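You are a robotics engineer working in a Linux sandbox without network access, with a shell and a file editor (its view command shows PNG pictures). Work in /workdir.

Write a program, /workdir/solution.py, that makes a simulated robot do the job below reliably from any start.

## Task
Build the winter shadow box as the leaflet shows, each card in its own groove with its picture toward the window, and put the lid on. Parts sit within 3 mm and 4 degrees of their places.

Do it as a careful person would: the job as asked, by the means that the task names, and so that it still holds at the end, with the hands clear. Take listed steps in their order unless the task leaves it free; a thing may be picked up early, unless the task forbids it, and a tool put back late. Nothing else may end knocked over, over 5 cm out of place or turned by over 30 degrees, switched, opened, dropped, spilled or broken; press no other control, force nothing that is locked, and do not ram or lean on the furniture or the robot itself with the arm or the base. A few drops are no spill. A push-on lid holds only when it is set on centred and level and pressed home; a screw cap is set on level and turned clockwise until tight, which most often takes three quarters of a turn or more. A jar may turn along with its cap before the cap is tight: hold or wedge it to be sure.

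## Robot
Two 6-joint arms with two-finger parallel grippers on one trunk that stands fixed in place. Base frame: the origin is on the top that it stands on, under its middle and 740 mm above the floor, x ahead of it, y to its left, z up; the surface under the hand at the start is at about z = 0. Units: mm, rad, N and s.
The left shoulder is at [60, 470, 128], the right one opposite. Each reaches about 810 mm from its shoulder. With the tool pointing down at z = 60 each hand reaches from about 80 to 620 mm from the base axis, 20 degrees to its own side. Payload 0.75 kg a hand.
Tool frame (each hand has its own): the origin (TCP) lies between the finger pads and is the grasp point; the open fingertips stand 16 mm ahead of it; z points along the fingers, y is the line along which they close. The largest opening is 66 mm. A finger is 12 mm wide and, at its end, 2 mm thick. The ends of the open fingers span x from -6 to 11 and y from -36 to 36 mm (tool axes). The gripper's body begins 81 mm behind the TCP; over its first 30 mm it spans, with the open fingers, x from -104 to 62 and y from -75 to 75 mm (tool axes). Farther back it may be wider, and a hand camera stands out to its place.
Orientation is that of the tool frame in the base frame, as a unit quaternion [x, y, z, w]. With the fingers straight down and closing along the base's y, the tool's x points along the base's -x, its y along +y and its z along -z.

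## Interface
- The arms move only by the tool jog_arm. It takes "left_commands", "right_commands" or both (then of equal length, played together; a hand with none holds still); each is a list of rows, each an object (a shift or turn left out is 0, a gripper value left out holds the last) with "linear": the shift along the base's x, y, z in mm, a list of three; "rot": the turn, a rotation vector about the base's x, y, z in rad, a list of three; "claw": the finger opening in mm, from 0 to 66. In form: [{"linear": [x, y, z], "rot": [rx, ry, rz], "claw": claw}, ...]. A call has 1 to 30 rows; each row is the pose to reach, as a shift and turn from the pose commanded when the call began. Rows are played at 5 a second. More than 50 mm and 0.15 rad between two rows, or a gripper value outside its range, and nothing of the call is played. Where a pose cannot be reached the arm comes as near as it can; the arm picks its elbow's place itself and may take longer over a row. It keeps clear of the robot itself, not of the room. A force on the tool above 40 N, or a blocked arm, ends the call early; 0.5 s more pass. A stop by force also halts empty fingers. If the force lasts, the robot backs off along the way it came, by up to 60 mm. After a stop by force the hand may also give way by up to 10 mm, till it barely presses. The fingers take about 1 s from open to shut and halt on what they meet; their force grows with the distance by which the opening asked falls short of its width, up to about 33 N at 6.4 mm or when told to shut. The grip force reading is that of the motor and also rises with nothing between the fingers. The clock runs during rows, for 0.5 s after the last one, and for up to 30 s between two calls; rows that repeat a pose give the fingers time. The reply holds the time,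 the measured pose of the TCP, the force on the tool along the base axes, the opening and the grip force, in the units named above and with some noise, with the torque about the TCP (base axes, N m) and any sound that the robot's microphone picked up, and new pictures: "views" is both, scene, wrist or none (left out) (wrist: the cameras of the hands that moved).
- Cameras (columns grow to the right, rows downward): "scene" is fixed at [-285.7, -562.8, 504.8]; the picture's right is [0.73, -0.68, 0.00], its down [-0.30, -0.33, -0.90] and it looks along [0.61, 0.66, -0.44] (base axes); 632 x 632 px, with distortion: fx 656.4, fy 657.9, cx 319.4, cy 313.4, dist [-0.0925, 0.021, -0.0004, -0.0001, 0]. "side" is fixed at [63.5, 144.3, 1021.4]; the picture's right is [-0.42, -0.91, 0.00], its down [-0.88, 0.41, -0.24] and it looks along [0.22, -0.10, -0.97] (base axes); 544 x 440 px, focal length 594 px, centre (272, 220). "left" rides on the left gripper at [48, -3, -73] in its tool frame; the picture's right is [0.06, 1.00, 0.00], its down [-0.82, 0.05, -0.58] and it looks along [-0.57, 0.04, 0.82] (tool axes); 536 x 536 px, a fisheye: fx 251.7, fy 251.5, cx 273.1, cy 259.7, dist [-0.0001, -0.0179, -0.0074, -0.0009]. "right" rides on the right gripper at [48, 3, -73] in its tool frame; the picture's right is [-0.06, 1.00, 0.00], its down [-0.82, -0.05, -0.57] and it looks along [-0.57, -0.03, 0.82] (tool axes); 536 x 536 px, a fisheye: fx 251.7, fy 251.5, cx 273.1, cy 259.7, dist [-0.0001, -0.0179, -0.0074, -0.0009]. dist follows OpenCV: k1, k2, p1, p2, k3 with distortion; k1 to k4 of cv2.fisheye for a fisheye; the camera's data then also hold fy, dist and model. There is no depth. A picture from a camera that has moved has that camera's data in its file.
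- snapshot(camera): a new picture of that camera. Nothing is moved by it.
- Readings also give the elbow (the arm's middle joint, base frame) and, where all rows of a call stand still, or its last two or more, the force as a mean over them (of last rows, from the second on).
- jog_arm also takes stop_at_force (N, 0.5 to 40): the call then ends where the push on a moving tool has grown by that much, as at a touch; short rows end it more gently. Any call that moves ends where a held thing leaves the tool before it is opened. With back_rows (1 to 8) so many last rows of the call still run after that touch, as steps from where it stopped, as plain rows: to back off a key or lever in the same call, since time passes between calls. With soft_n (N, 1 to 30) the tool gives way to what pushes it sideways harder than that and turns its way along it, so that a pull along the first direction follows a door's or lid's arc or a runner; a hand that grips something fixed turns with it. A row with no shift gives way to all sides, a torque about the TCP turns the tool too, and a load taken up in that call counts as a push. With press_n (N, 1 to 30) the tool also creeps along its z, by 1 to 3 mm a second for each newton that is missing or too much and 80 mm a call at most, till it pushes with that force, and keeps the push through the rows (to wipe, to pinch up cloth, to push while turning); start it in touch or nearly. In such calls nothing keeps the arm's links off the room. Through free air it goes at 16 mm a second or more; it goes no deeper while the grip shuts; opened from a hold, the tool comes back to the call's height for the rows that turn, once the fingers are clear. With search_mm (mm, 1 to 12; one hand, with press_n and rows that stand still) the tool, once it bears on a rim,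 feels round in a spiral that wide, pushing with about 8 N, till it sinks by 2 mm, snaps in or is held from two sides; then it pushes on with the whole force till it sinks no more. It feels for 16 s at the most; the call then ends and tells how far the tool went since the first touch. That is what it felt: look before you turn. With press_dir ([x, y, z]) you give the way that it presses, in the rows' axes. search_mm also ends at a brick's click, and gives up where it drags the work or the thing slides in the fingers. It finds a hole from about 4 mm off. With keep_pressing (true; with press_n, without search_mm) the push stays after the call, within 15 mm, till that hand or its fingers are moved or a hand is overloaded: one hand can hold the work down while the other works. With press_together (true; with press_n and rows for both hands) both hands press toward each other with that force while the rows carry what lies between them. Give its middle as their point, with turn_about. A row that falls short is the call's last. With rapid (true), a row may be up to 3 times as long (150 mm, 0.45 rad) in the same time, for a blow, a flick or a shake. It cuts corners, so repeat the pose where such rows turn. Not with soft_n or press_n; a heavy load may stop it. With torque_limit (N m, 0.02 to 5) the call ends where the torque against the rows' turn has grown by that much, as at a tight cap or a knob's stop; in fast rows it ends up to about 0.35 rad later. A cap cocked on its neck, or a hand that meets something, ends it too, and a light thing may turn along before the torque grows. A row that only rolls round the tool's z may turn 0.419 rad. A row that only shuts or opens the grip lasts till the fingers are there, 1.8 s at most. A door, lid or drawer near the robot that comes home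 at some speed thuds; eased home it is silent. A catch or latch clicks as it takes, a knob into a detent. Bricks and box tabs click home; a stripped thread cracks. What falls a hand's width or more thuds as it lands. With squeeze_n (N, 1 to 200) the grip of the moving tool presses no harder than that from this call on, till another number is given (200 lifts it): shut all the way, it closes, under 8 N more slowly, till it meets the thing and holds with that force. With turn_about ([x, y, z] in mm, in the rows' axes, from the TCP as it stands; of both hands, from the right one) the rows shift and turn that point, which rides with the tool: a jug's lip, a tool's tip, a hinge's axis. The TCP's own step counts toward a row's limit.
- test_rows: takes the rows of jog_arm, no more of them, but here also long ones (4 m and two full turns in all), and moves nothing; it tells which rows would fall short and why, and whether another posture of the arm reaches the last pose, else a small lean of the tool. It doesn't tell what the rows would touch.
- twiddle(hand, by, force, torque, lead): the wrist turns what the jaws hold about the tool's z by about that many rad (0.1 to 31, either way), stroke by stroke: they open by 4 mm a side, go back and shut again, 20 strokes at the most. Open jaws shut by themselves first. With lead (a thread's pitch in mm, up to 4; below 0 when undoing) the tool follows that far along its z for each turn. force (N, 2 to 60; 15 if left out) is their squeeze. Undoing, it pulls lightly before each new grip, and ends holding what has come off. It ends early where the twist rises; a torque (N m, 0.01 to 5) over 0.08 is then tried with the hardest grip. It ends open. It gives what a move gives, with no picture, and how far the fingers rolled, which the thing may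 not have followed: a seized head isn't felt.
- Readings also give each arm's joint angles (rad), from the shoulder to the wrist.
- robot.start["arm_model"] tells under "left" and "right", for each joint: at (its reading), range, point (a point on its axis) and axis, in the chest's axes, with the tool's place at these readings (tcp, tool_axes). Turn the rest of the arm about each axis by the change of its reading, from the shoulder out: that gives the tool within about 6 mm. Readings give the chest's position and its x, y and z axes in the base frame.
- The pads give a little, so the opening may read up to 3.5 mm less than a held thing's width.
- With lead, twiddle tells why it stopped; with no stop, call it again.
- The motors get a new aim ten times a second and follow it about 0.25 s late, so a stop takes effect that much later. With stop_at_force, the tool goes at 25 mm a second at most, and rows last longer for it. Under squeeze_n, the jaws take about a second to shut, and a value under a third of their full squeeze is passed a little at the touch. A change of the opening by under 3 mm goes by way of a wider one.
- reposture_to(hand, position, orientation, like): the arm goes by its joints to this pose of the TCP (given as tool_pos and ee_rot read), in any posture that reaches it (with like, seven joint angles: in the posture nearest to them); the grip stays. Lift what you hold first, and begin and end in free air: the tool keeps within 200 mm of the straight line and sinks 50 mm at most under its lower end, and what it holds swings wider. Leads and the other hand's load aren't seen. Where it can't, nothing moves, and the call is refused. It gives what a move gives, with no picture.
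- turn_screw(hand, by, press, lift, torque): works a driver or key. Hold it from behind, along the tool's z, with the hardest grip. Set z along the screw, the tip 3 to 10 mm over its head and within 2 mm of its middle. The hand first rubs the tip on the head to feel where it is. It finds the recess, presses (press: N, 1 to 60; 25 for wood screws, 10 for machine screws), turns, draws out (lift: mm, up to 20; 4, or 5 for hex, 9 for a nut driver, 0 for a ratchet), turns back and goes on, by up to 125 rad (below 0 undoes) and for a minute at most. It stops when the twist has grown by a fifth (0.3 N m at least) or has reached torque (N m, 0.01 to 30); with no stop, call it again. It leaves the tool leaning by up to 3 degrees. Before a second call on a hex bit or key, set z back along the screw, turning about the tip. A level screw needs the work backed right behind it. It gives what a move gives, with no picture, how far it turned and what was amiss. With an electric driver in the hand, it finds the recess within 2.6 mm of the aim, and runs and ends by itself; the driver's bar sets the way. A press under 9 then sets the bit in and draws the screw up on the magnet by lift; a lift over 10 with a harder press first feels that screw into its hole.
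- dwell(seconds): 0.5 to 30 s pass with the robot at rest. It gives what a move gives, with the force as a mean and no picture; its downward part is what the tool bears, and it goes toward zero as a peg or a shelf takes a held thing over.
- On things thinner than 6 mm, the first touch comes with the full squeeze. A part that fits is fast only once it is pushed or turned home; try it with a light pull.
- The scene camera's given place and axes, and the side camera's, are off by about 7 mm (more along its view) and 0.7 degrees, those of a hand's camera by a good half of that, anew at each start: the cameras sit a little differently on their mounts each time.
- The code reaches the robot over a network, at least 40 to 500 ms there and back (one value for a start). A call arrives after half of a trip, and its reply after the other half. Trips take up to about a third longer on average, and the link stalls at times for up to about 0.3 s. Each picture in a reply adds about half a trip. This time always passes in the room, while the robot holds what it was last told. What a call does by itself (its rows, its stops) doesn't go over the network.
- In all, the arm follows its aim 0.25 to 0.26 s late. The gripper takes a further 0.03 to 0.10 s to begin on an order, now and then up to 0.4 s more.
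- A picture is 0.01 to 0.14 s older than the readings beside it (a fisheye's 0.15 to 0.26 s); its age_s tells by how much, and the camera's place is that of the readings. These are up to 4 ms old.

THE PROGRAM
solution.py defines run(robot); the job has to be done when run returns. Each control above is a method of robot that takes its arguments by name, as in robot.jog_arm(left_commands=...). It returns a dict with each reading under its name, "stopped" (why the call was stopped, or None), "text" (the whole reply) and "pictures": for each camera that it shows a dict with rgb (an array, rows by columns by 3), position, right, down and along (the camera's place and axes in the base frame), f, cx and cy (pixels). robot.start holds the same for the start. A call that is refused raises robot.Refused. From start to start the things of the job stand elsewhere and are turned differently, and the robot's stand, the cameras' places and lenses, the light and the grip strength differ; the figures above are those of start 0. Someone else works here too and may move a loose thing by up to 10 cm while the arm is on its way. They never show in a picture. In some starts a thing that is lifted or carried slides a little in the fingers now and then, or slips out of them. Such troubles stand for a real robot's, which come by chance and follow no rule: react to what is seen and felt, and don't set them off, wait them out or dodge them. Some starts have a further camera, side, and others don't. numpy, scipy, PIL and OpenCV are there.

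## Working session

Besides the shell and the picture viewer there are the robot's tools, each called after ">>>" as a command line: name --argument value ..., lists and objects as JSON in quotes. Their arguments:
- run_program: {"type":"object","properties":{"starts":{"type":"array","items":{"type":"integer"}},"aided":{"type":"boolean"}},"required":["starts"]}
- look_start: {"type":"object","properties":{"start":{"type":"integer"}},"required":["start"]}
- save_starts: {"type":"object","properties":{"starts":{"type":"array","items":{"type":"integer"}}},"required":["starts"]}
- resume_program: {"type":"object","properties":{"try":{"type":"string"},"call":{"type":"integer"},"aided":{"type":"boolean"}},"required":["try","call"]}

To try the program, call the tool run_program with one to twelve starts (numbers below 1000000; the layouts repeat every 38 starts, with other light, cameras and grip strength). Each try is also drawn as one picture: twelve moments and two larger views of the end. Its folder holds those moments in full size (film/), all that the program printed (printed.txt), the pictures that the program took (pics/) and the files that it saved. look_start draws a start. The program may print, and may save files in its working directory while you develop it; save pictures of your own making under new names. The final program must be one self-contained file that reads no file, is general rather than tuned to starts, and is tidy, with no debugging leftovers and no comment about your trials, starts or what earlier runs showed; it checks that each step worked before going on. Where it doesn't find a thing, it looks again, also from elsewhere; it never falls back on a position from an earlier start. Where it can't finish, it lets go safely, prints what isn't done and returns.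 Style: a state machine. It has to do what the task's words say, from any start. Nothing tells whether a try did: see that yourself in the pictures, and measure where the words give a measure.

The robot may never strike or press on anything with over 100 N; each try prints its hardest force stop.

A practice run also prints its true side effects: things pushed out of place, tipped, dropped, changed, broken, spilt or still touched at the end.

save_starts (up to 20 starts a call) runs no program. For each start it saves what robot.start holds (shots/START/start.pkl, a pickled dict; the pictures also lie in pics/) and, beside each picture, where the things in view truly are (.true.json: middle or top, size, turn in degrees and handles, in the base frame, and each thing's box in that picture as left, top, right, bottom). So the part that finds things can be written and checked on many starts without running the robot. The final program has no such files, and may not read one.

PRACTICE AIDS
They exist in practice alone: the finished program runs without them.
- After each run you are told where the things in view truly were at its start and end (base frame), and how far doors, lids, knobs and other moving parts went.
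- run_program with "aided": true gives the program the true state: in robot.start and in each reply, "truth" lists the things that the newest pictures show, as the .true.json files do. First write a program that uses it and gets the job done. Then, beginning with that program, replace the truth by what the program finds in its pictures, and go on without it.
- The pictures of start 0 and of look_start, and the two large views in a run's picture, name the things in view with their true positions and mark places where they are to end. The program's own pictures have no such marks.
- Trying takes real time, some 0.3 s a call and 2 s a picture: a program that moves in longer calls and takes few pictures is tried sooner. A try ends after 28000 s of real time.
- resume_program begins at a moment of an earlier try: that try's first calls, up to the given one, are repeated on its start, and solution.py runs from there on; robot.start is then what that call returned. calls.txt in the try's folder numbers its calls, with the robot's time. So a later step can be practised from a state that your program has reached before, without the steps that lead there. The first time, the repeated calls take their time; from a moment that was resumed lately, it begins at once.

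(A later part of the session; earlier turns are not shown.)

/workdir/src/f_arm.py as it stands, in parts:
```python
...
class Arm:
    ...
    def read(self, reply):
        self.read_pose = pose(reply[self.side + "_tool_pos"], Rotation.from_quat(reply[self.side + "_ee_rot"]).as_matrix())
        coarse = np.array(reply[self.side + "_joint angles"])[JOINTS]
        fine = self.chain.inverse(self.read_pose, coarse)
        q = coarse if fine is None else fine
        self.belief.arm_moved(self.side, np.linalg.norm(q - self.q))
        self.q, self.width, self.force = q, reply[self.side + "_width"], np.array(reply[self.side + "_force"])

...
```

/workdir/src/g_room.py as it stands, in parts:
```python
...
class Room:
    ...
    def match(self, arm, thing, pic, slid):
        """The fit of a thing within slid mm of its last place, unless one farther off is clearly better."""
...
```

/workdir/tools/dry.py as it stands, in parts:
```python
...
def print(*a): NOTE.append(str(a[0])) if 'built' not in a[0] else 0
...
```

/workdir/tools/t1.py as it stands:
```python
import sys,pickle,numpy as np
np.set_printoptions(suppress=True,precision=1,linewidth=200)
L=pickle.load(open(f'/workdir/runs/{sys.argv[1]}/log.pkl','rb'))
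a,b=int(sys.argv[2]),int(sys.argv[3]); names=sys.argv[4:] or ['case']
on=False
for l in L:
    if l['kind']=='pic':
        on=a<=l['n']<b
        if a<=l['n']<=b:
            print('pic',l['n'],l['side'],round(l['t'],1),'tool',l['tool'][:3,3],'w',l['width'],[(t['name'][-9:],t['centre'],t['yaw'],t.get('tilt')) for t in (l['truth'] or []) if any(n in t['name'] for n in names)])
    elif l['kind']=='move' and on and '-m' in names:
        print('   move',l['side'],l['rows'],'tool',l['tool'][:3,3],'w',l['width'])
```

>>> run_program --starts '[60,62,67,68,69,70,71,72,73,74,75]' --aided true

```text
start 60: the program ran to its end; ended at 696 s after 360 calls; force stops 0; side effects: none; picture: runs/025_start60/film.png
truly, at the start (base frame, mm): shadow box case middle [272.0, 93.0, 67.0], turned -173.0 degrees; foil card middle [320.0, 343.0, 61.0], turned -56.0 degrees; sky card middle [197.0, -102.0, 61.0], turned -85.0 degrees; mountain card middle [220.0, 277.0, 61.0], turned -56.0 degrees; forest card middle [277.0, -95.0, 61.0], turned -85.0 degrees; village card middle [287.0, 321.0, 61.0], turned -56.0 degrees; snowman card middle [157.0, -105.0, 61.0], turned -85.0 degrees; tree card middle [237.0, -98.0, 61.0], turned -85.0 degrees; arch card middle [253.0, 299.0, 61.0], turned -56.0 degrees; shadow box lid middle [391.0, -267.0, 17.0], turned 1.0 degrees; slotted rack middle [215.0, -100.0, 10.0], turned -85.0 degrees; slotted rack middle [271.0, 311.0, 10.0], turned -56.0 degrees; leaflet middle [567.0, 60.0, 131.0], turned -92.0 degrees; lock bar middle [337.0, -374.0, 10.0], turned -90.0 degrees; letter u block middle [222.0, -381.0, 12.0], turned -93.0 degrees; letter e block middle [376.0, -442.0, 12.0], turned -87.0 degrees
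truly, at the end (base frame, mm): shadow box case middle [272.0, 91.0, 67.0], turned -174.0 degrees; foil card middle [276.0, 52.0, 75.0], turned -174.0 degrees; sky card middle [275.0, 64.0, 75.0], turned -174.0 degrees; mountain card middle [274.0, 75.0, 75.0], turned -174.0 degrees; forest card middle [272.0, 86.0, 75.0], turned -174.0 degrees; village card middle [272.0, 97.0, 75.0], turned -174.0 degrees; snowman card middle [271.0, 108.0, 75.0], turned -174.0 degrees; tree card middle [269.0, 119.0, 75.0], turned -174.0 degrees; arch card middle [269.0, 129.0, 75.0], turned -174.0 degrees; shadow box lid middle [272.0, 91.0, 145.0], turned -174.0 degrees; letter i block middle [220.0, -504.0, 12.0], turned -90.0 degrees; letter e block middle [302.0, -500.0, 12.0], turned -92.0 degrees; letter r block middle [222.0, -443.0, 12.0], turned -97.0 degrees; spacing block middle [297.0, -443.0, 9.0], turned -95.0 degrees; letter u block middle [222.0, -381.0, 12.0], turned -93.0 degrees; letter h block middle [377.0, -501.0, 12.0], turned -91.0 degrees
The shadow box is built and closed. | push 0 insp 3 back 0 HO 1 setbacks []

start 62: the program ran to its end; ended at 881 s after 452 calls; force stops 0; side effects: none; picture: runs/025_start62/film.png
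truly, at the start (base frame, mm): shadow box case middle [87.0, 138.0, 65.0], turned 173.0 degrees; foil card middle [380.0, 173.0, 61.0], turned -60.0 degrees; sky card middle [352.0, -73.0, 61.0], turned -72.0 degrees; mountain card middle [276.0, 113.0, 61.0], turned -60.0 degrees; forest card middle [428.0, -48.0, 61.0], turned -72.0 degrees; village card middle [346.0, 153.0, 61.0], turned -60.0 degrees; snowman card middle [314.0, -85.0, 61.0], turned -72.0 degrees; tree card middle [390.0, -61.0, 61.0], turned -72.0 degrees; arch card middle [311.0, 133.0, 61.0], turned -60.0 degrees; shadow box lid middle [370.0, -250.0, 17.0], turned 2.0 degrees; slotted rack middle [370.0, -67.0, 10.0], turned -72.0 degrees; slotted rack middle [330.0, 144.0, 10.0], turned -60.0 degrees; leaflet middle [576.0, 95.0, 131.0], turned -90.0 degrees; lock bar middle [337.0, -374.0, 10.0], turned -90.0 degrees; letter u block middle [222.0, -381.0, 12.0], turned -93.0 degrees; letter e block middle [376.0, -442.0, 12.0], turned -87.0 degrees
truly, at the end (base frame, mm): shadow box case middle [93.0, 143.0, 65.0], turned 173.0 degrees; foil card middle [89.0, 105.0, 73.0], turned 173.0 degrees; sky card middle [90.0, 116.0, 73.0], turned 173.0 degrees; mountain card middle [92.0, 127.0, 73.0], turned 173.0 degrees; forest card middle [92.0, 138.0, 73.0], turned 173.0 degrees; village card middle [94.0, 149.0, 73.0], turned 173.0 degrees; snowman card middle [96.0, 159.0, 73.0], turned 173.0 degrees; tree card middle [97.0, 170.0, 73.0], turned 173.0 degrees; arch card middle [99.0, 182.0, 73.0], turned 173.0 degrees; shadow box lid middle [93.0, 144.0, 143.0], turned 173.0 degrees; letter i block middle [220.0, -504.0, 12.0], turned -90.0 degrees; letter e block middle [302.0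, -500.0, 12.0], turned -92.0 degrees; letter r block middle [222.0, -443.0, 12.0], turned -97.0 degrees; spacing block middle [297.0, -443.0, 9.0], turned -95.0 degrees; letter h block middle [377.0, -501.0, 12.0], turned -91.0 degrees; letter u block middle [222.0, -381.0, 12.0], turned -93.0 degrees
The shadow box is built and closed. | push 0 insp 5 back 5 HO 0 setbacks ['the lid does not go into the case']

start 67: the program ran to its end; ended at 780 s after 344 calls; force stops 0; side effects: none; picture: runs/025_start67/film.png
truly, at the start (base frame, mm): shadow box case middle [190.0, 136.0, 66.0], turned -155.0 degrees; foil card middle [469.0, 199.0, 61.0], turned -108.0 degrees; sky card middle [266.0, -63.0, 61.0], turned -97.0 degrees; mountain card middle [355.0, 237.0, 61.0], turned -108.0 degrees; forest card middle [345.0, -72.0, 61.0], turned -97.0 degrees; village card middle [431.0, 211.0, 61.0], turned -108.0 degrees; snowman card middle [226.0, -58.0, 61.0], turned -97.0 degrees; tree card middle [306.0, -67.0, 61.0], turned -97.0 degrees; arch card middle [393.0, 224.0, 61.0], turned -108.0 degrees; shadow box lid middle [333.0, -218.0, 17.0], turned -3.0 degrees; slotted rack middle [284.0, -65.0, 10.0], turned -97.0 degrees; slotted rack middle [413.0, 217.0, 10.0], turned -108.0 degrees; leaflet middle [625.0, 151.0, 131.0], turned -91.0 degrees; letter u block middle [272.0, -331.0, 12.0], turned -93.0 degrees; lock bar middle [387.0, -324.0, 10.0], turned -90.0 degrees; letter r block middle [272.0, -393.0, 12.0], turned -97.0 degrees
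truly, at the end (base frame, mm): shadow box case middle [189.0, 134.0, 66.0], turned -159.0 degrees; foil card middle [203.0, 99.0, 74.0], turned -159.0 degrees; sky card middle [200.0, 108.0, 74.0], turned -159.0 degrees; mountain card middle [195.0, 119.0, 74.0], turned -159.0 degrees; forest card middle [191.0, 129.0, 74.0], turned -159.0 degrees; village card middle [187.0, 139.0, 74.0], turned -159.0 degrees; snowman card middle [183.0, 150.0, 74.0], turned -159.0 degrees; tree card middle [180.0, 159.0, 74.0], turned -159.0 degrees; arch card middle [175.0, 170.0, 74.0], turned -159.0 degrees; shadow box lid middle [188.0, 133.0, 144.0], turned -159.0 degrees; letter i block middle [270.0, -454.0, 12.0], turned -90.0 degrees; letter e block middle [352.0, -450.0, 12.0], turned -92.0 degrees; letter r block middle [272.0, -393.0, 12.0], turned -97.0 degrees; steel chase middle [312.0, -610.0, 8.0], turned -90.0 degrees; spacing block middle [347.0, -393.0, 9.0], turned -95.0 degrees; letter u block middle [272.0, -331.0, 12.0], turned -93.0 degrees
The shadow box is built and closed. | push 0 insp 2 back 0 HO 0 setbacks []

start 68: the program ran to its end; ended at 669 s after 314 calls; force stops 0; side effects: none; picture: runs/025_start68/film.png
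truly, at the start (base frame, mm): shadow box case middle [242.0, 79.0, 67.0], turned -88.0 degrees; foil card middle [376.0, 307.0, 61.0], turned -83.0 degrees; sky card middle [252.0, -95.0, 61.0], turned -88.0 degrees; mountain card middle [257.0, 291.0, 61.0], turned -83.0 degrees; forest card middle [331.0, -93.0, 61.0], turned -88.0 degrees; village card middle [336.0, 302.0, 61.0], turned -83.0 degrees; snowman card middle [212.0, -97.0, 61.0], turned -88.0 degrees; tree card middle [292.0, -94.0, 61.0], turned -88.0 degrees; arch card middle [296.0, 297.0, 61.0], turned -83.0 degrees; shadow box lid middle [229.0, -255.0, 17.0], turned 11.0 degrees; slotted rack middle [270.0, -95.0, 10.0], turned -88.0 degrees; slotted rack middle [318.0, 299.0, 10.0], turned -83.0 degrees; leaflet middle [555.0, 96.0, 131.0], turned -93.0 degrees; lock bar middle [337.0, -374.0, 10.0], turned -90.0 degrees; letter u block middle [222.0, -381.0, 12.0], turned -93.0 degrees
truly, at the end (base frame, mm): shadow box case middle [243.0, 79.0, 67.0], turned -87.0 degrees; foil card middle [281.0, 82.0, 75.0], turned -87.0 degrees; sky card middle [270.0, 81.0, 75.0], turned -87.0 degrees; mountain card middle [259.0, 80.0, 75.0], turned -87.0 degrees; forest card middle [248.0, 80.0, 75.0], turned -87.0 degrees; village card middle [237.0, 79.0, 75.0], turned -87.0 degrees; snowman card middle [226.0, 78.0, 75.0], turned -87.0 degrees; tree card middle [215.0, 77.0, 75.0], turned -87.0 degrees; arch card middle [204.0, 77.0, 75.0], turned -87.0 degrees; shadow box lid middle [242.0, 79.0, 145.0], turned 93.0 degrees; letter i block middle [220.0, -504.0, 12.0], turned -90.0 degrees; letter e block middle [302.0, -500.0, 12.0], turned -92.0 degrees; letter r block middle [222.0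, -443.0, 12.0], turned -97.0 degrees; spacing block middle [297.0, -443.0, 9.0], turned -95.0 degrees; letter u block middle [222.0, -381.0, 12.0], turned -93.0 degrees; letter h block middle [377.0, -501.0, 12.0], turned -91.0 degrees
The shadow box is built and closed. | push 0 insp 1 back 0 HO 0 setbacks []

start 69: the program ran to its end; ended at 598 s after 284 calls; force stops 0; side effects: none; picture: runs/025_start69/film.png
truly, at the start (base frame, mm): shadow box case middle [308.0, 98.0, 67.0], turned -56.0 degrees; foil card middle [358.0, 351.0, 61.0], turned -61.0 degrees; sky card middle [263.0, -87.0, 61.0], turned -90.0 degrees; mountain card middle [253.0, 293.0, 61.0], turned -61.0 degrees; forest card middle [343.0, -87.0, 61.0], turned -90.0 degrees; village card middle [323.0, 332.0, 61.0], turned -61.0 degrees; snowman card middle [224.0, -87.0, 61.0], turned -90.0 degrees; tree card middle [304.0, -87.0, 61.0], turned -90.0 degrees; arch card middle [288.0, 312.0, 61.0], turned -61.0 degrees; shadow box lid middle [93.0, -161.0, 15.0], turned -8.0 degrees; slotted rack middle [282.0, -87.0, 10.0], turned -90.0 degrees; slotted rack middle [307.0, 323.0, 10.0], turned -61.0 degrees; leaflet middle [561.0, -7.0, 131.0], turned -87.0 degrees; lock bar middle [337.0, -374.0, 10.0], turned -90.0 degrees; letter u block middle [222.0, -381.0, 12.0], turned -93.0 degrees; letter e block middle [376.0, -442.0, 12.0], turned -87.0 degrees
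truly, at the end (base frame, mm): shadow box case middle [309.0, 99.0, 67.0], turned -57.0 degrees; sky card middle [332.0, 114.0, 75.0], turned -57.0 degrees; mountain card middle [323.0, 108.0, 75.0], turned -57.0 degrees; forest card middle [313.0, 102.0, 75.0], turned -57.0 degrees; village card middle [304.0, 96.0, 75.0], turned -57.0 degrees; snowman card middle [295.0, 90.0, 75.0], turned -57.0 degrees; tree card middle [286.0, 84.0, 75.0], turned -57.0 degrees; arch card middle [276.0, 78.0, 75.0], turned -57.0 degrees; shadow box lid middle [309.0, 99.0, 145.0], turned -57.0 degrees; letter i block middle [220.0, -504.0, 12.0], turned -90.0 degrees; letter e block middle [301.0, -500.0, 12.0], turned -92.0 degrees; letter r block middle [222.0, -443.0, 12.0], turned -97.0 degrees; spacing block middle [297.0, -443.0, 9.0], turned -95.0 degrees; letter h block middle [377.0, -501.0, 12.0], turned -91.0 degrees; letter u block middle [222.0, -381.0, 12.0], turned -93.0 degrees; letter e block middle [376.0, -442.0, 12.0], turned -87.0 degrees
The shadow box is built and closed. | push 0 insp 0 back 0 HO 0 setbacks []

start 70: the program ran to its end; ended at 940 s after 378 calls; force stops 0; side effects: none; picture: runs/025_start70/film.png
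truly, at the start (base frame, mm): shadow box case middle [332.0, 91.0, 67.0], turned -171.0 degrees; foil card middle [399.0, 274.0, 61.0], turned -118.0 degrees; sky card middle [250.0, -90.0, 61.0], turned -89.0 degrees; mountain card middle [294.0, 331.0, 61.0], turned -118.0 degrees; forest card middle [330.0, -89.0, 61.0], turned -89.0 degrees; village card middle [364.0, 293.0, 61.0], turned -118.0 degrees; snowman card middle [210.0, -91.0, 61.0], turned -89.0 degrees; tree card middle [290.0, -90.0, 61.0], turned -89.0 degrees; arch card middle [329.0, 312.0, 61.0], turned -118.0 degrees; shadow box lid middle [175.0, -270.0, 17.0], turned 9.0 degrees; slotted rack middle [268.0, -90.0, 10.0], turned -89.0 degrees; slotted rack middle [348.0, 302.0, 10.0], turned -118.0 degrees; leaflet middle [567.0, 75.0, 131.0], turned -89.0 degrees; lock bar middle [337.0, -374.0, 10.0], turned -90.0 degrees; letter u block middle [222.0, -381.0, 12.0], turned -93.0 degrees; letter e block middle [376.0, -442.0, 12.0], turned -87.0 degrees
truly, at the end (base frame, mm): shadow box case middle [331.0, 91.0, 67.0], turned -171.0 degrees; foil card middle [337.0, 53.0, 75.0], turned -171.0 degrees; sky card middle [336.0, 63.0, 75.0], turned -171.0 degrees; mountain card middle [334.0, 75.0, 75.0], turned -171.0 degrees; forest card middle [331.0, 85.0, 75.0], turned -171.0 degrees; village card middle [330.0, 96.0, 75.0], turned -170.0 degrees; snowman card middle [328.0, 107.0, 75.0], turned -171.0 degrees; tree card middle [327.0, 118.0, 75.0], turned -170.0 degrees; arch card middle [325.0, 129.0, 75.0], turned -170.0 degrees; shadow box lid middle [331.0, 91.0, 145.0], turned -171.0 degrees; letter i block middle [220.0, -504.0, 12.0], turned -90.0 degrees; letter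 e block middle [302.0, -500.0, 12.0], turned -92.0 degrees; letter r block middle [222.0, -443.0, 12.0], turned -97.0 degrees; spacing block middle [297.0, -443.0, 9.0], turned -95.0 degrees; letter u block middle [222.0, -381.0, 12.0], turned -93.0 degrees; letter h block middle [377.0, -501.0, 12.0], turned -91.0 degrees
The shadow box is built and closed. | push 0 insp 3 back 0 HO 3 setbacks []

start 71: the program ran to its end; ended at 728 s after 352 calls; force stops 0; side effects: none; picture: runs/025_start71/film.png
truly, at the start (base frame, mm): shadow box case middle [237.0, 91.0, 67.0], turned -82.0 degrees; foil card middle [202.0, 262.0, 61.0], turned -114.0 degrees; sky card middle [227.0, -101.0, 61.0], turned -95.0 degrees; mountain card middle [92.0, 312.0, 59.0], turned -114.0 degrees; forest card middle [307.0, -108.0, 61.0], turned -95.0 degrees; village card middle [165.0, 279.0, 61.0], turned -114.0 degrees; snowman card middle [187.0, -98.0, 61.0], turned -95.0 degrees; tree card middle [267.0, -105.0, 61.0], turned -95.0 degrees; arch card middle [128.0, 296.0, 60.0], turned -114.0 degrees; shadow box lid middle [310.0, -257.0, 17.0], turned 176.0 degrees; letter e block middle [376.0, -442.0, 12.0], turned -87.0 degrees; letter h block middle [377.0, -501.0, 12.0], turned -91.0 degrees; letter e block middle [301.0, -500.0, 12.0], turned -92.0 degrees; spacing block middle [297.0, -443.0, 9.0], turned -95.0 degrees; lock bar middle [337.0, -374.0, 10.0], turned -90.0 degrees; letter r block middle [222.0, -443.0, 12.0], turned -97.0 degrees
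truly, at the end (base frame, mm): shadow box case middle [237.0, 92.0, 67.0], turned -82.0 degrees; foil card middle [274.0, 97.0, 75.0], turned -82.0 degrees; sky card middle [264.0, 96.0, 75.0], turned -82.0 degrees; mountain card middle [253.0, 94.0, 75.0], turned -82.0 degrees; forest card middle [242.0, 92.0, 75.0], turned -82.0 degrees; village card middle [231.0, 91.0, 75.0], turned -82.0 degrees; snowman card middle [220.0, 90.0, 75.0], turned -82.0 degrees; tree card middle [210.0, 88.0, 75.0], turned -82.0 degrees; arch card middle [199.0, 87.0, 75.0], turned -82.0 degrees; shadow box lid middle [236.0, 91.0, 145.0], turned -82.0 degrees; letter i block middle [220.0, -504.0, 12.0], turned -90.0 degrees; letter e block middle [301.0, -500.0, 12.0], turned -92.0 degrees; letter r block middle [222.0, -443.0, 12.0], turned -97.0 degrees; spacing block middle [297.0, -443.0, 9.0], turned -95.0 degrees; letter u block middle [222.0, -381.0, 12.0], turned -93.0 degrees; letter h block middle [377.0, -501.0, 12.0], turned -91.0 degrees
The shadow box is built and closed. | push 0 insp 0 back 0 HO 0 setbacks ['the lid does not go into the case']

start 72: the program ran to its end; ended at 642 s after 326 calls; force stops 0; side effects: none; picture: runs/025_start72/film.png
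truly, at the start (base frame, mm): shadow box case middle [232.0, 98.0, 67.0], turned -59.0 degrees; foil card middle [325.0, 285.0, 61.0], turned -121.0 degrees; sky card middle [249.0, -84.0, 61.0], turned -93.0 degrees; mountain card middle [223.0, 348.0, 61.0], turned -121.0 degrees; forest card middle [329.0, -88.0, 61.0], turned -93.0 degrees; village card middle [291.0, 306.0, 61.0], turned -121.0 degrees; snowman card middle [209.0, -83.0, 61.0], turned -93.0 degrees; tree card middle [289.0, -86.0, 61.0], turned -93.0 degrees; arch card middle [257.0, 327.0, 61.0], turned -121.0 degrees; shadow box lid middle [79.0, -214.0, 15.0], turned 97.0 degrees; slotted rack middle [275.0, 316.0, 10.0], turned -121.0 degrees; slotted rack middle [268.0, -85.0, 10.0], turned -93.0 degrees; leaflet middle [560.0, 129.0, 131.0], turned -88.0 degrees; lock bar middle [337.0, -374.0, 10.0], turned -90.0 degrees; letter u block middle [222.0, -381.0, 12.0], turned -93.0 degrees
truly, at the end (base frame, mm): shadow box case middle [230.0, 98.0, 67.0], turned -60.0 degrees; foil card middle [264.0, 117.0, 75.0], turned -60.0 degrees; sky card middle [254.0, 112.0, 75.0], turned -60.0 degrees; mountain card middle [245.0, 106.0, 75.0], turned -60.0 degrees; forest card middle [236.0, 101.0, 75.0], turned -60.0 degrees; village card middle [226.0, 95.0, 75.0], turned -60.0 degrees; snowman card middle [216.0, 89.0, 75.0], turned -60.0 degrees; tree card middle [207.0, 84.0, 75.0], turned -60.0 degrees; arch card middle [197.0, 78.0, 75.0], turned -60.0 degrees; shadow box lid middle [230.0, 98.0, 145.0], turned 120.0 degrees; letter i block middle [220.0, -504.0, 12.0], turned -90.0 degrees; letter e block middle [302.0, -500.0, 12.0], turned -92.0 degrees; letter r block middle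 [222.0, -443.0, 12.0], turned -97.0 degrees; spacing block middle [297.0, -443.0, 9.0], turned -95.0 degrees; letter u block middle [222.0, -381.0, 12.0], turned -93.0 degrees; letter h block middle [377.0, -501.0, 12.0], turned -91.0 degrees
The shadow box is built and closed. | push 0 insp 1 back 0 HO 0 setbacks []

start 73: the program ran to its end; ended at 573 s after 299 calls; force stops 0; side effects: none; picture: runs/025_start73/film.png
truly, at the start (base frame, mm): shadow box case middle [363.0, 188.0, 67.0], turned 3.0 degrees; foil card middle [346.0, 397.0, 61.0], turned -89.0 degrees; sky card middle [219.0, 25.0, 61.0], turned -98.0 degrees; mountain card middle [224.0, 395.0, 61.0], turned -89.0 degrees; forest card middle [298.0, 14.0, 61.0], turned -98.0 degrees; village card middle [307.0, 397.0, 61.0], turned -89.0 degrees; snowman card middle [179.0, 30.0, 61.0], turned -98.0 degrees; tree card middle [258.0, 20.0, 61.0], turned -98.0 degrees; arch card middle [265.0, 396.0, 61.0], turned -89.0 degrees; shadow box lid middle [200.0, -153.0, 17.0], turned 17.0 degrees; letter i block middle [270.0, -404.0, 12.0], turned -90.0 degrees; letter e block middle [351.0, -400.0, 12.0], turned -92.0 degrees; steel chase middle [312.0, -560.0, 8.0], turned -90.0 degrees; slotted rack middle [287.0, 396.0, 10.0], turned -89.0 degrees; letter r block middle [272.0, -343.0, 12.0], turned -97.0 degrees; spacing block middle [347.0, -343.0, 9.0], turned -95.0 degrees
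truly, at the end (base frame, mm): shadow box case middle [364.0, 188.0, 67.0], turned 3.0 degrees; foil card middle [361.0, 227.0, 75.0], turned 3.0 degrees; sky card middle [362.0, 216.0, 75.0], turned 3.0 degrees; mountain card middle [362.0, 205.0, 75.0], turned 3.0 degrees; forest card middle [363.0, 194.0, 75.0], turned 3.0 degrees; village card middle [364.0, 183.0, 75.0], turned 3.0 degrees; snowman card middle [364.0, 172.0, 75.0], turned 3.0 degrees; tree card middle [365.0, 161.0, 75.0], turned 3.0 degrees; arch card middle [365.0, 150.0, 75.0], turned 3.0 degrees; shadow box lid middle [363.0, 189.0, 145.0], turned 3.0 degrees; letter i block middle [270.0, -404.0, 12.0], turned -90.0 degrees; steel chase middle [312.0, -560.0, 8.0], turned -90.0 degrees; slotted rack middle [284.0, 396.0, 10.0], turned -89.0 degrees; letter e block middle [351.0, -400.0, 12.0], turned -92.0 degrees; letter r block middle [272.0, -343.0, 12.0], turned -97.0 degrees; spacing block middle [347.0, -343.0, 9.0], turned -95.0 degrees
The shadow box is built and closed. | push 0 insp 3 back 0 HO 0 setbacks []

start 74: the program ran to its end; ended at 350 s after 168 calls; force stops 2, the hardest at 41 N; side effects: none; picture: runs/025_start74/film.png
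truly, at the start (base frame, mm): shadow box case middle [258.0, 79.0, 66.0], turned -179.0 degrees; foil card middle [285.0, 297.0, 61.0], turned -81.0 degrees; sky card middle [372.0, -87.0, 61.0], turned -74.0 degrees; mountain card middle [166.0, 279.0, 61.0], turned -81.0 degrees; forest card middle [448.0, -65.0, 61.0], turned -74.0 degrees; village card middle [245.0, 291.0, 61.0], turned -81.0 degrees; snowman card middle [334.0, -99.0, 61.0], turned -74.0 degrees; tree card middle [410.0, -76.0, 61.0], turned -74.0 degrees; arch card middle [206.0, 285.0, 61.0], turned -81.0 degrees; shadow box lid middle [226.0, -267.0, 17.0], turned 10.0 degrees; slotted rack middle [390.0, -82.0, 10.0], turned -74.0 degrees; slotted rack middle [227.0, 288.0, 10.0], turned -81.0 degrees; leaflet middle [629.0, 81.0, 131.0], turned -89.0 degrees; lock bar middle [387.0, -374.0, 10.0], turned -90.0 degrees; letter u block middle [272.0, -381.0, 12.0], turned -93.0 degrees; spacing block middle [347.0, -443.0, 9.0], turned -95.0 degrees
truly, at the end (base frame, mm): shadow box case middle [258.0, 79.0, 66.0], turned -179.0 degrees; foil card middle [380.0, 207.0, 1.0], turned -100.0 degrees; sky card middle [372.0, -87.0, 61.0], turned -74.0 degrees; mountain card middle [177.0, 273.0, 61.0], turned -80.0 degrees; forest card middle [448.0, -65.0, 61.0], turned -74.0 degrees; village card middle [253.0, 286.0, 61.0], turned -79.0 degrees; snowman card middle [334.0, -99.0, 61.0], turned -74.0 degrees; tree card middle [410.0, -76.0, 61.0], turned -74.0 degrees; arch card middle [219.0, 281.0, 61.0], turned -79.0 degrees; shadow box lid middle [226.0, -267.0, 17.0], turned 10.0 degrees; letter i block middle [270.0, -504.0, 12.0], turned -90.0 degrees; letter r block middle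 [272.0, -443.0, 12.0], turned -97.0 degrees; letter e block middle [352.0, -500.0, 12.0], turned -92.0 degrees; letter u block middle [272.0, -381.0, 12.0], turned -93.0 degrees; spacing block middle [347.0, -443.0, 9.0], turned -95.0 degrees; letter h block middle [427.0, -501.0, 12.0], turned -91.0 degrees
Not done: the foil card, the sky card, the mountain card, th | push 0 insp 0 back 0 HO 0 setbacks ['stopped in row 12 (left hand): the held thing left the tool; ', 'the foil card slipped out', 'missed the foil card', 'stopped in row 5 (left hand): the force on the tool passed it', 'stopped in row 5 (left hand): the force on the tool passed it', 'missed the foil card', 'missed the foil card', 'missed the foil card', 'no grip takes the card to its groove']

start 75: the program ran to its end; ended at 736 s after 325 calls; force stops 0; side effects: none; picture: runs/025_start75/film.png
truly, at the start (base frame, mm): shadow box case middle [267.0, 96.0, 67.0], turned -106.0 degrees; foil card middle [333.0, 338.0, 61.0], turned -57.0 degrees; sky card middle [262.0, -82.0, 61.0], turned -93.0 degrees; mountain card middle [233.0, 273.0, 61.0], turned -57.0 degrees; forest card middle [342.0, -86.0, 61.0], turned -93.0 degrees; village card middle [300.0, 316.0, 61.0], turned -57.0 degrees; snowman card middle [223.0, -80.0, 61.0], turned -93.0 degrees; tree card middle [302.0, -84.0, 61.0], turned -93.0 degrees; arch card middle [266.0, 295.0, 61.0], turned -57.0 degrees; shadow box lid middle [438.0, -249.0, 17.0], turned -7.0 degrees; slotted rack middle [281.0, -83.0, 10.0], turned -93.0 degrees; slotted rack middle [284.0, 306.0, 10.0], turned -57.0 degrees; leaflet middle [565.0, 119.0, 131.0], turned -90.0 degrees; lock bar middle [337.0, -374.0,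 10.0], turned -90.0 degrees; letter u block middle [222.0, -381.0, 12.0], turned -93.0 degrees; letter e block middle [376.0, -442.0, 12.0], turned -87.0 degrees
truly, at the end (base frame, mm): shadow box case middle [267.0, 94.0, 67.0], turned -106.0 degrees; foil card middle [304.0, 84.0, 75.0], turned -106.0 degrees; sky card middle [293.0, 87.0, 75.0], turned -106.0 degrees; mountain card middle [282.0, 90.0, 75.0], turned -106.0 degrees; forest card middle [272.0, 93.0, 75.0], turned -106.0 degrees; village card middle [261.0, 96.0, 75.0], turned -106.0 degrees; snowman card middle [251.0, 99.0, 75.0], turned -106.0 degrees; tree card middle [240.0, 102.0, 75.0], turned -106.0 degrees; arch card middle [229.0, 105.0, 75.0], turned -106.0 degrees; shadow box lid middle [266.0, 94.0, 145.0], turned 74.0 degrees; letter i block middle [220.0, -504.0, 12.0], turned -90.0 degrees; letter e block middle [302.0, -500.0, 12.0], turned -92.0 degrees; letter r block middle [222.0, -443.0, 12.0], turned -97.0 degrees; spacing block middle [297.0, -443.0, 9.0], turned -95.0 degrees; letter h block middle [377.0, -501.0, 12.0], turned -91.0 degrees; letter u block middle [222.0, -381.0, 12.0], turned -93.0 degrees
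The shadow box is built and closed. | push 0 insp 3 back 0 HO 0 setbacks []
```

```bash
cd /workdir && awk '/== pick_card/{f=1} f' runs/025_start74/trace.txt | cut -c1-230 | head -75; cd tools; python3 t1.py 025_start74 18 45 foil | cut -c1-140; python3 t1.py 025_start69 24 27 foil case | cut -c1-180
```

```text
== pick_card 0
   foil [('left', 1, 10, 25, 14)]
  pic18 l rack 0.66 miss [ 0.86  0.5   0.05  0.08  0.27 -0.09] sur 1 at [229.5 288.6   0.5] -81.1 [-0.3 -2.8 -2.  -2.9]
  pic19 l rack 0.71 miss [-0.07  0.64  0.22 -0.5   0.29 -0.01] sur 4 at [229.4 288.6   0.6] -81.1 [-2.3 -3.4 -3.1 -1.1]
  width 1.4 [ 0.73 -1.45  0.94 -0.02 -0.15 -0.01]
setback: stopped in row 12 (left hand): the held thing left the tool; the commanded pose is now the measured one
== recover 0
== choose 0
== carry_card 0
setback: the foil card slipped out
== recover 0
== choose 0
== find_card 0
  pic20 l rack 0.76 miss [-0.16 -0.86  0.63  0.32 -0.21  0.1 ] sur 2 at [229.2 288.8   0.6] -81.1 [-1.3  0.3 -1.7  0. ]
  pic21 l rack 0.65 miss [-0.05  0.32 -0.28  0.23 -0.26 -0.04] sur 1 at [229.3 289.    0.5] -81.1 [-2.6 -2.7 -1.9  0. ]
  pic22 l rack 0.74 miss [-0.61 -0.6   0.81  0.08 -0.29  0.07] sur 3 at [229.3 289.    0.5] -81.1 [-1.3 -2.7 -1.8  0. ]
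  pic23 l rack 0.74 miss [0.42 0.1  0.34 0.07 0.16 0.15] sur 1 at [229.3 289.1   0.6] -81.1 [-1.4 -2.3 -1.9  0. ]
  stray 0.32 [ 9.   73.03 20.42 24.01 -0.24  0.04]
== pick_card 0
   foil [('left', 1, 10, 25, 14)]
  pic24 l rack 0.71 miss [-0.24 -1.56 -0.05  0.37 -0.24 -0.12] sur 2 at [229.  289.1   0.6] -81.1 [-1.1 -1.3 -1.3  0. ]
  pic25 l rack 0.70 miss [-0.24 -0.64 -0.21  0.46 -0.15 -0.04] sur 1 at [229.  289.1   0.6] -81.1 [-1.3 -1.3 -1.1  0. ]
  width 0.0 [ 3.14  6.48  4.47  1.6  -1.05  0.08]
setback: missed the foil card
== recover 0
== choose 0
== find_card 0
  pic26 l rack 0.73 miss [ 0.6  -0.64  0.21 -0.16 -0.05 -0.35] sur 4 at [229.  289.2   0.6] -81.2 [3.5 4.5 0.7 0. ]
  pic27 l rack 0.64 miss [ 0.83 -0.28 -0.02 -0.01 -0.06 -0.21] sur 2 at [229.2 289.    0.6] -81.2 [3.7 4.6 1.3 0. ]
  pic28 l rack 0.72 miss [-0.   -0.3   0.62 -0.15 -0.2  -0.18] sur 3 at [229.2 289.    0.6] -81.3 [3.8 4.  0.9 0. ]
  pic29 l rack 0.71 miss [ 0.12  0.09  0.18 -0.16  0.17 -0.03] sur 0 at [229.2 289.    0.6] -81.3 [3.6 4.4 0.8 0. ]
  stray 0.32 [ 8.68 74.47 20.33 23.11 -0.38 -0.06]
== pick_card 0
   foil [('left', 1, 10, 25, 14)]
  pic30 l rack 0.70 miss [ 0.94 -1.09 -0.28 -0.15  0.32 -0.21] sur 7 at [228.8 289.    0.4] -81.3 [3.7 4.9 1.  0. ]
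  pic31 l rack 0.67 miss [ 0.25 -0.09 -0.12 -0.03 -0.06 -0.02] sur 1 at [228.8 289.    0.4] -81.3 [3.3 4.8 1.  0. ]
setback: stopped in row 5 (left hand): the force on the tool passed its limit at 41 N (the readings are from after the stop); the commanded pose is now the measured one
== recover 0
== choose 0
== pick_card 0
   foil [('left', 1, 10, 25, 14)]
  pic32 l rack 0.71 miss [ 2.99  3.6  -0.06  0.25  0.09  0.45] sur 1 at [233.2 286.8   0.4] -80.8 [1.2 2.6 2.4 0. ]
  pic33 l rack 0.66 miss [ 0.69  0.44 -0.23 -0.01  0.03 -0.11] sur 3 at [233.4 286.5   0.3] -80.9 [0.3 6.7 1.1 0. ]
setback: stopped in row 5 (left hand): the force on the tool passed its limit at 40 N (the readings are from after the stop); the commanded pose is now the measured one
== recover 0
== choose 0
== pick_card 0
   foil [('left', 1, 10, 25, 14)]
  pic34 l rack 0.73 miss [ 1.75  4.04 -0.31  0.18  0.18  1.75] sur 1 at [237.9 285.8   0.2] -79.2 [ 1.5  3.8 -4.1  0. ]
  pic35 l rack 0.65 miss [ 0.05  0.12 -0.03 -0.2  -0.11 -0.02] sur 1 at [237.8 285.6   0.2] -79.2 [ 0.8  6.7 -4.6  0. ]
  width 0.0 [-2.    1.77 -1.87 -0.07  1.03 -0.32]
setback: missed the foil card
== recover 0
== choose 0
== find_card 0
  pic36 l rack 0.74 miss [-0.   -0.17  0.47  0.   -0.2  -0.15] sur 1 at [237.8 285.6   0.3] -79.2 [ 1.3  6.5 -2.5  0. ]
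  pic37 l rack 0.64 miss [ 0.66  0.75 -0.01  0.06 -0.1   0.06] sur 1 at [238.2 285.5   0.3] -79.3 [ 1.   5.7 -2.1  0. ]
  pic38 l rack 0.71 miss [-0.17 -0.14  0.38 -0.04 -0.35  0.  ] sur 2 at [238.1 285.5   0.3] -79.3 [ 1.6  7.  -2.4  0. ]
  pic39 l rack 0.71 miss [-0.13  0.02  0.06 -0.05  0.05  0.12] sur 0 at [238.1 285.5   0.3] -79.2 [ 1.4  3.9 -2.3  0. ]
  stray 0.42 [14.02 71.88 20.33 19.55  0.52  0.37]
== pick_card 0
   foil [('left', 1, 10, 25, 14)]
  pic40 l rack 0.69 miss [ 0.53 -0.22 -0.02  0.03  0.11 -0.04] sur 1 at [238.  285.4   0.2] -79.2 [ 1.1  6.9 -2.4  0. ]
  pic41 l rack 0.68 miss [-0.15  0.18 -0.04 -0.06 -0.08  0.03] sur 0 at [238.  285.5   0.2] -79.2 [ 0.7  6.8 -2.6  0. ]
  width 0.0 [ 0.13  1.32  1.5   0.08 -0.21  0.14]
setback: missed the foil card
== recover 0
== choose 0
== find_card 0
  pic42 l rack 0.73 miss [ 0.05 -0.12  0.6   0.   -0.16 -0.04] sur 1 at [238.  285.5   0.3] -79.2 [ 1.1  6.6 -3.7  0. ]
  pic43 l rack 0.64 miss [ 0.71  0.39  0.04  0.05 -0.06  0.12] sur 1 at [238.1 285.5   0.3] -79.2 [ 1.2  5.5 -3.4  0. ]
  pic44 l rack 0.70 miss [-0.66 -0.    0.03 -0.01 -0.27  0.01] sur 2 at [238.1 285.5   0.3] -79.2 [ 1.6  7.1 -3.6  0. ]
  pic45 l rack 0.72 miss [0.08 0.17 0.07 0.01 0.06 0.09] sur 0 at [238.1 285.5   0.3] -79.2 [ 1.8  3.7 -3.4  0. ]
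  stray 0.33 [20.63 70.71 19.27 19.4   0.04 -0.54]
== pick_card 0
pic 18 left 115.8 tool [290.2 272.3 167.2] w 18.0 [('foil card', [285.0, 297.0, 61.0], -81.0, 2)]
pic 19 left 118.5 tool [291.1 271.6 138.7] w 18.0 [('foil card', [285.0, 297.0, 61.0], -81.0, 2)]
pic 20 left 132.8 tool [223.9 314.7 226.2] w 65.6 [('foil card', [380.0, 207.0, 1.0], -100.0, 90)]
pic 21 left 135.9 tool [341.2 331.5 227.6] w 65.6 [('foil card', [380.0, 207.0, 1.0], -100.0, 90)]
pic 22 left 138.8 tool [289.  275.  224.7] w 65.6 [('foil card', [380.0, 207.0, 1.0], -100.0, 90)]
pic 23 left 142.0 tool [272.9 374.4 226.7] w 65.6 [('foil card', [380.0, 207.0, 1.0], -100.0, 90)]
pic 24 left 150.4 tool [242.7 256.7 165.4] w 18.4 [('foil card', [380.0, 207.0, 1.0], -100.0, 90)]
pic 25 left 153.1 tool [253.  259.  140.6] w 18.4 [('foil card', [380.0, 207.0, 1.0], -100.0, 90)]
pic 26 left 185.1 tool [221.7 311.6 226.7] w 65.6 [('foil card', [380.0, 207.0, 1.0], -100.0, 90)]
pic 27 left 188.2 tool [345.1 330.5 223.2] w 65.6 [('foil card', [380.0, 207.0, 1.0], -100.0, 90)]
pic 28 left 191.3 tool [289.3 276.7 226. ] w 65.6 [('foil card', [380.0, 207.0, 1.0], -100.0, 90)]
pic 29 left 194.4 tool [272.7 371.6 226.6] w 65.6 [('foil card', [380.0, 207.0, 1.0], -100.0, 90)]
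pic 30 left 202.4 tool [243.7 258.5 159. ] w 17.7 [('foil card', [380.0, 207.0, 1.0], -100.0, 90)]
pic 31 left 204.9 tool [254.1 261.4 136. ] w 17.7 [('foil card', [380.0, 207.0, 1.0], -100.0, 90)]
pic 32 left 222.2 tool [241.3 257.4 161.7] w 18.0 [('foil card', [380.0, 207.0, 1.0], -100.0, 90)]
pic 33 left 224.9 tool [260.  256.6 135.9] w 18.0 [('foil card', [380.0, 207.0, 1.0], -100.0, 90)]
pic 34 left 234.3 tool [246.6 258.1 163.6] w 18.4 [('foil card', [380.0, 207.0, 1.0], -100.0, 90)]
pic 35 left 237.0 tool [264.1 256.2 132.9] w 18.4 [('foil card', [380.0, 207.0, 1.0], -100.0, 90)]
pic 36 left 267.3 tool [231.1 308.4 226.7] w 65.6 [('foil card', [380.0, 207.0, 1.0], -100.0, 90)]
pic 37 left 270.4 tool [354.3 331.3 222.8] w 65.6 [('foil card', [380.0, 207.0, 1.0], -100.0, 90)]
pic 38 left 273.5 tool [297.1 273.3 223.4] w 65.6 [('foil card', [380.0, 207.0, 1.0], -100.0, 90)]
pic 39 left 276.6 tool [277.  368.5 225.2] w 65.6 [('foil card', [380.0, 207.0, 1.0], -100.0, 90)]
pic 40 left 284.3 tool [261.4 249.4 165.5] w 18.0 [('foil card', [380.0, 207.0, 1.0], -100.0, 90)]
pic 41 left 287.1 tool [271.6 250.6 141.2] w 18.0 [('foil card', [380.0, 207.0, 1.0], -100.0, 90)]
pic 42 left 297.4 tool [230.4 309.6 226.4] w 66.0 [('foil card', [380.0, 207.0, 1.0], -100.0, 90)]
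pic 43 left 300.5 tool [350.8 331.5 227.7] w 66.0 [('foil card', [380.0, 207.0, 1.0], -100.0, 90)]
pic 44 left 304.4 tool [298.5 271.1 225.8] w 66.0 [('foil card', [380.0, 207.0, 1.0], -100.0, 90)]
pic 45 left 307.5 tool [280.7 369.7 227.5] w 66.0 [('foil card', [380.0, 207.0, 1.0], -100.0, 90)]
pic 24 left 156.0 tool [320.8 144.4 246.4] w 1.4 [(' box case', [308.0, 98.0, 67.0], -56.0, 0), ('foil card', [340.0, 119.0, 196.0], -56.0, 5)]
pic 25 left 161.2 tool [318.4 148.3 238.1] w 1.4 [(' box case', [308.0, 98.0, 67.0], -56.0, 0), ('foil card', [337.0, 123.0, 187.0], -56.0, 5)]
pic 26 left 165.4 tool [322.1 143.  220.3] w 1.4 [(' box case', [308.0, 98.0, 67.0], -56.0, 0), ('foil card', [340.0, 120.0, 168.0], -56.0, 2)]
pic 27 left 178.8 tool [324.1 140.4 177.9] w 17.8 [(' box case', [308.0, 98.0, 67.0], -56.0, 0), ('foil card', [340.0, 119.0, 75.0], -56.0, 0)]
```

View /workdir/runs/025_start74/film.png

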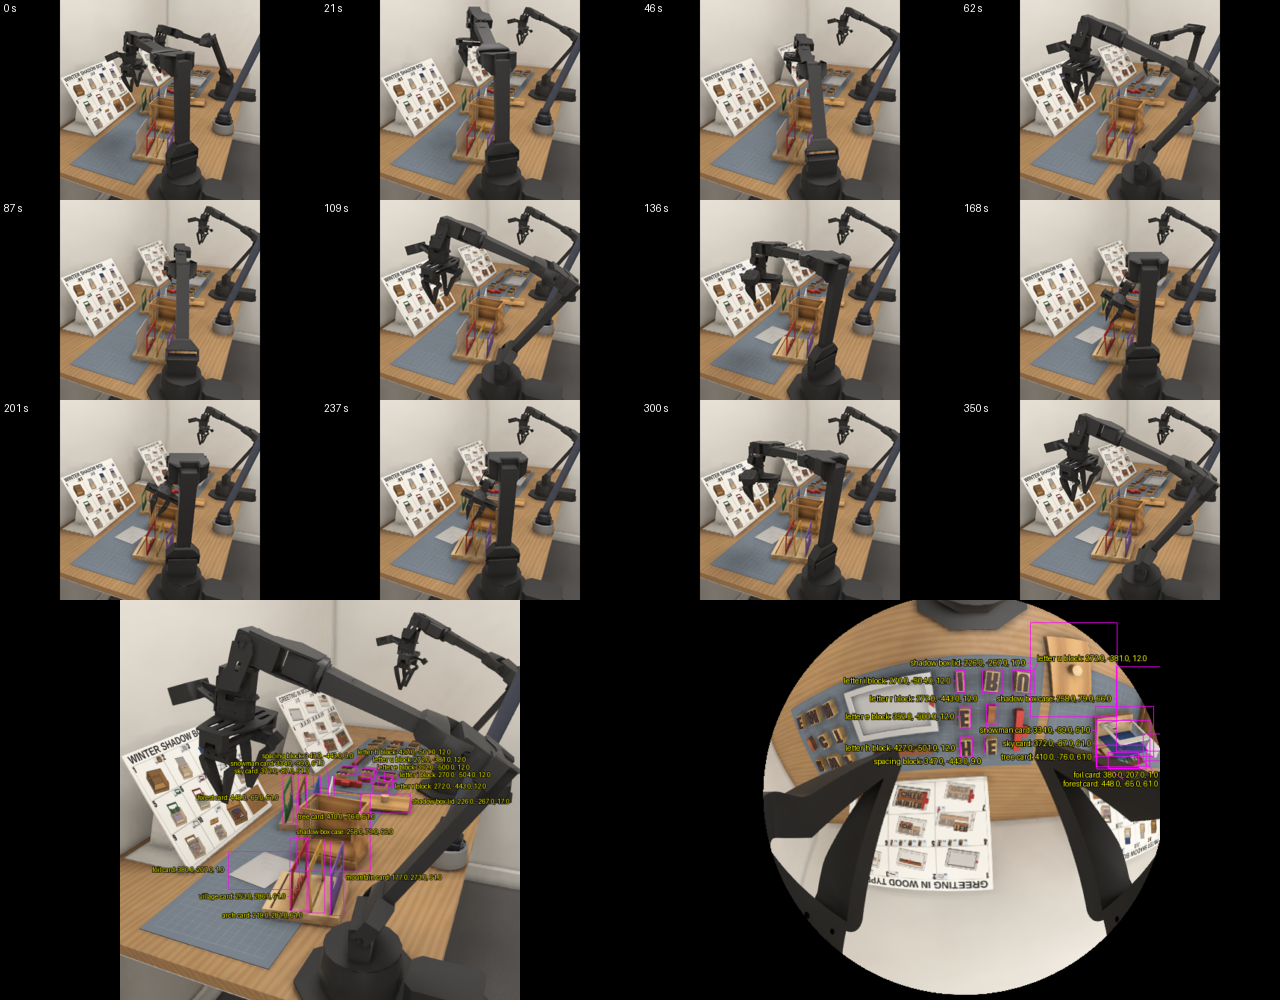

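```bash
cd /workdir && python3 - <<'EOF'
import glob,re,numpy as np
np.set_printoptions(suppress=True,precision=1,linewidth=200)
n=0; big=[]
for d in sorted(glob.glob('runs/02[0-5]_start*')):
    if d[5:8]=='022': continue
    try: T=open(d+'/trace.txt').read().splitlines()
    except: continue
    n+=1; card=None; out=[]
    for l in T:
        m=re.match(r'== \w+ (\d)',l)
        if m: card=int(m.group(1))
        if l.startswith('  in hand'):
            v=np.array(l.split('[')[1].rstrip('] ').split(),float)
            if np.hypot(v[0],v[2])>3 or abs(v[4])>3: out.append('c%d(%.0f,%.0f,%.0f°)'%(card,v[0],v[2],v[4]))
        if 'slipped out' in l: out.append('c%d OUT'%card)
    if out: print(d[5:],' '.join(out))
print(n)
EOF
grep -l "left the tool" runs/0*/trace.txt | tr '\n' ' '; grep -h "left the tool" runs/0*/trace.txt | cut -c1-60 | sort | uniq -c
```

```text
020_start14 c1(2,-2,-0°)
020_start15 c1(-3,-8,6°) c3(2,-4,4°)
023_start14 c2(-0,-4,-4°) c3(1,-6,-3°) c7(-1,-3,-3°)
023_start41 c0(0,-3,2°) c0(-5,-10,20°) c0(-0,-6,3°) c1(1,-4,0°) c4(1,-4,2°) c7(-2,-11,8°) c7(-0,-3,2°)
023_start42 c5(-1,-4,4°)
023_start45 c0(-0,-3,-4°) c0(0,-4,-5°) c1(1,-3,-2°) c5(1,-8,-4°) c5(2,3,-4°)
023_start48 c0(-1,-3,-3°) c2(1,-4,-4°) c3(-1,-7,3°) c4(0,-8,-6°) c5(1,-3,3°) c6(1,-6,6°) c7(0,-10,-9°)
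023_start50 c0(-0,-3,-4°) c1(0,-4,3°) c4(0,-4,-3°) c5(3,-5,1°)
023_start52 c5(-0,-3,-1°)
024_start60 c0(-0,-4,-4°) c0(-2,2,4°)
024_start61 c5(-2,-3,0°) c6(-2,-3,0°)
024_start65 c6(-0,-3,3°)
025_start60 c3(-0,-3,4°)
025_start62 c7(-2,4,-0°)
025_start68 c4(-1,-11,7°)
025_start73 c5(-2,-7,7°) c7(1,-3,4°)
025_start74 c0 OUT
025_start75 c6(-2,-6,7°)
45
runs/020_start14/trace.txt runs/025_start74/trace.txt       1 setback: stopped in row 12 (left hand): the held thing left 
      1 setback: stopped in row 9 (left hand): the held thing left t
```

```bash
cd /workdir/tools && cat s1.py; cat ../exp/trouble.py; grep -h "stray" ../runs/02[12]_*/trace.txt | head -20; grep -n -B3 -A3 "left the tool" ../runs/020_start14/trace.txt | cut -c1-140
```

```text
from dev import *
import re
for d in sys.argv[1:]:
    g=Log(d); T=open(f'/workdir/runs/{d}/trace.txt').read()
    for m in re.finditer(r'== find_card (\d)\n((?:  pic.*\n)+)',T):
        placed=int(m[1]); ns=[int(x) for x in re.findall(r'pic(\d+)',m[2])]; sights=[]
        for n in ns:
            r,a=rebuild(g,n); f=Fit(*g.fits(n)[0]['fit']); pic=g.pic(n)
            rack=min(r.racks,key=lambda t:np.linalg.norm(gap(t.pose,a.camera()@f.pose)[:3]))
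            pic.leave_out(rack.shape.strokes(f.pose,f.modes)); sights.append((pic,f.pose,r.blockers(a,None)))
        stocked=g.pics[n]['state']['things'][1+r.racks.index(rack)][4][0]
        name=list(CARDS)[placed]; k={'foil':3,'village':2,'arch':1,'mountain':0,'snowman':0,'sky':1,'tree':2,'forest':3}[name]
        t0=time.time(); sc,P=fallen_card(sights,stocked,k)
        tr=[t for n in ns for t in g.pics[n]['truth'] or [] if t['name']==name+' card']
        print(d,name,'%.2f'%sc,to_six(P)*[1,1,1,57,57,57],'mid',apply(rack.pose@P,(0,0,52.5)),'true',tr[0]['centre'] if tr else None,'%.0fs'%(time.time()-t0))
DONE = set()
def once(key):
    if key in DONE: return False
    DONE.add(key); return True
def dev_drop(job, arm, card):
    rng = np.random.default_rng(int(abs(card[0, 3]) * 100))
    G = inv(arm.load.pose); end = job.holds[0].grip.end
    if job.placed == 0 and once('h1'):
        s = rng.uniform(10, 45); print('  DROP in slot', s)
        arm.go(dipped(card @ pose((0, 0, 14)), -end, 10) @ G, dipped(card @ pose((end * s, 0, 5)), -end, 12) @ G, pace=5, learn=False)
        arm.grip(6); arm.go(raised(arm.tool(), 40)); arm.grip(0)
    if job.placed == 4 and once('drop'):
        s = rng.uniform(20, 35); print('  DROP from above', s)
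        arm.go(dipped(card @ pose((end * s, 0, rng.uniform(16, 35))), -end, 15) @ G, pace=8, learn=False)
        arm.grip(4); arm.go(raised(arm.tool(), 30)); arm.grip(0)
def displace(job, thing):
    rng = np.random.default_rng(int(abs(thing.pose[0, 3]) * 100)); a = rng.uniform(0, 6.28); d = rng.uniform(30, 100)
    thing.pose = pose((d * np.cos(a), d * np.sin(a), 0)) @ thing.pose @ turn(rng.uniform(-10, 10) * DEG * Z); print('  DISPLACE', thing.name, d)
_cc, _pc = Job.carry_card, Job.pick_card
def carry_card(self):
    if self.placed == 1 and len(self.holds) == 1 and once('case'): displace(self, self.case)
    return _cc(self)
def pick_card(self):
    if self.placed == 2 and once('rack'): displace(self, self.stock[self.card][0])
    return _pc(self)
Job.carry_card, Job.pick_card = carry_card, pick_card
  stray 0.54 [-14.17  59.51  15.9   -0.37   5.96  -0.23]
  stray 0.66 [-22.28  19.4   19.83  23.72   1.88  -0.95]
  stray 0.54 [-0.42 56.96 19.22 22.92  0.03 -0.04]
  stray 0.51 [-32.    59.6   20.4   23.     0.02  -0.02]
  stray 0.53 [-31.99  58.86  15.8   -0.81   7.96   0.39]
  stray 0.64 [-24.92  21.35  13.86  -0.04   6.39  -0.15]
  stray 0.6 [-39.37  59.68  16.89  -0.33   8.05  -0.63]
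  stray 0.7 [-28.64  21.01  14.33  -0.1    6.55   0.02]
  stray 0.56 [-17.1   59.6   14.92  -0.55   7.02   0.2 ]
  stray 0.68 [23.57 21.29 14.18  0.23 -6.4  -0.07]
  stray 0.55 [26.19 60.12 16.47 -0.18 -7.11  0.2 ]
  stray 0.66 [19.72 21.28 13.95  0.09 -6.24  0.07]
104-  pic37 l rack 0.73 miss [-0.53  0.1   0.52  0.04 -0.   -0.12] sur 1 at [242.7 357.1  -0.1] -68.1 [-2.3 -5.3 -5.5  0. ]
105-  pic38 l rack 0.74 miss [-0.34 -0.31  0.39  0.21 -0.03  0.11] sur 1 at [242.8 357.2   0. ] -68.1 [-2.1 -5.3 -5.8  0. ]
106-  width 1.6 [ 1.78  0.16  0.45  0.14 -0.2  -0.11]
107:setback: stopped in row 9 (left hand): the held thing left the tool; the commanded pose is now the measured one
108-== recover 2
109-== choose 2
110-== carry_card 2
```

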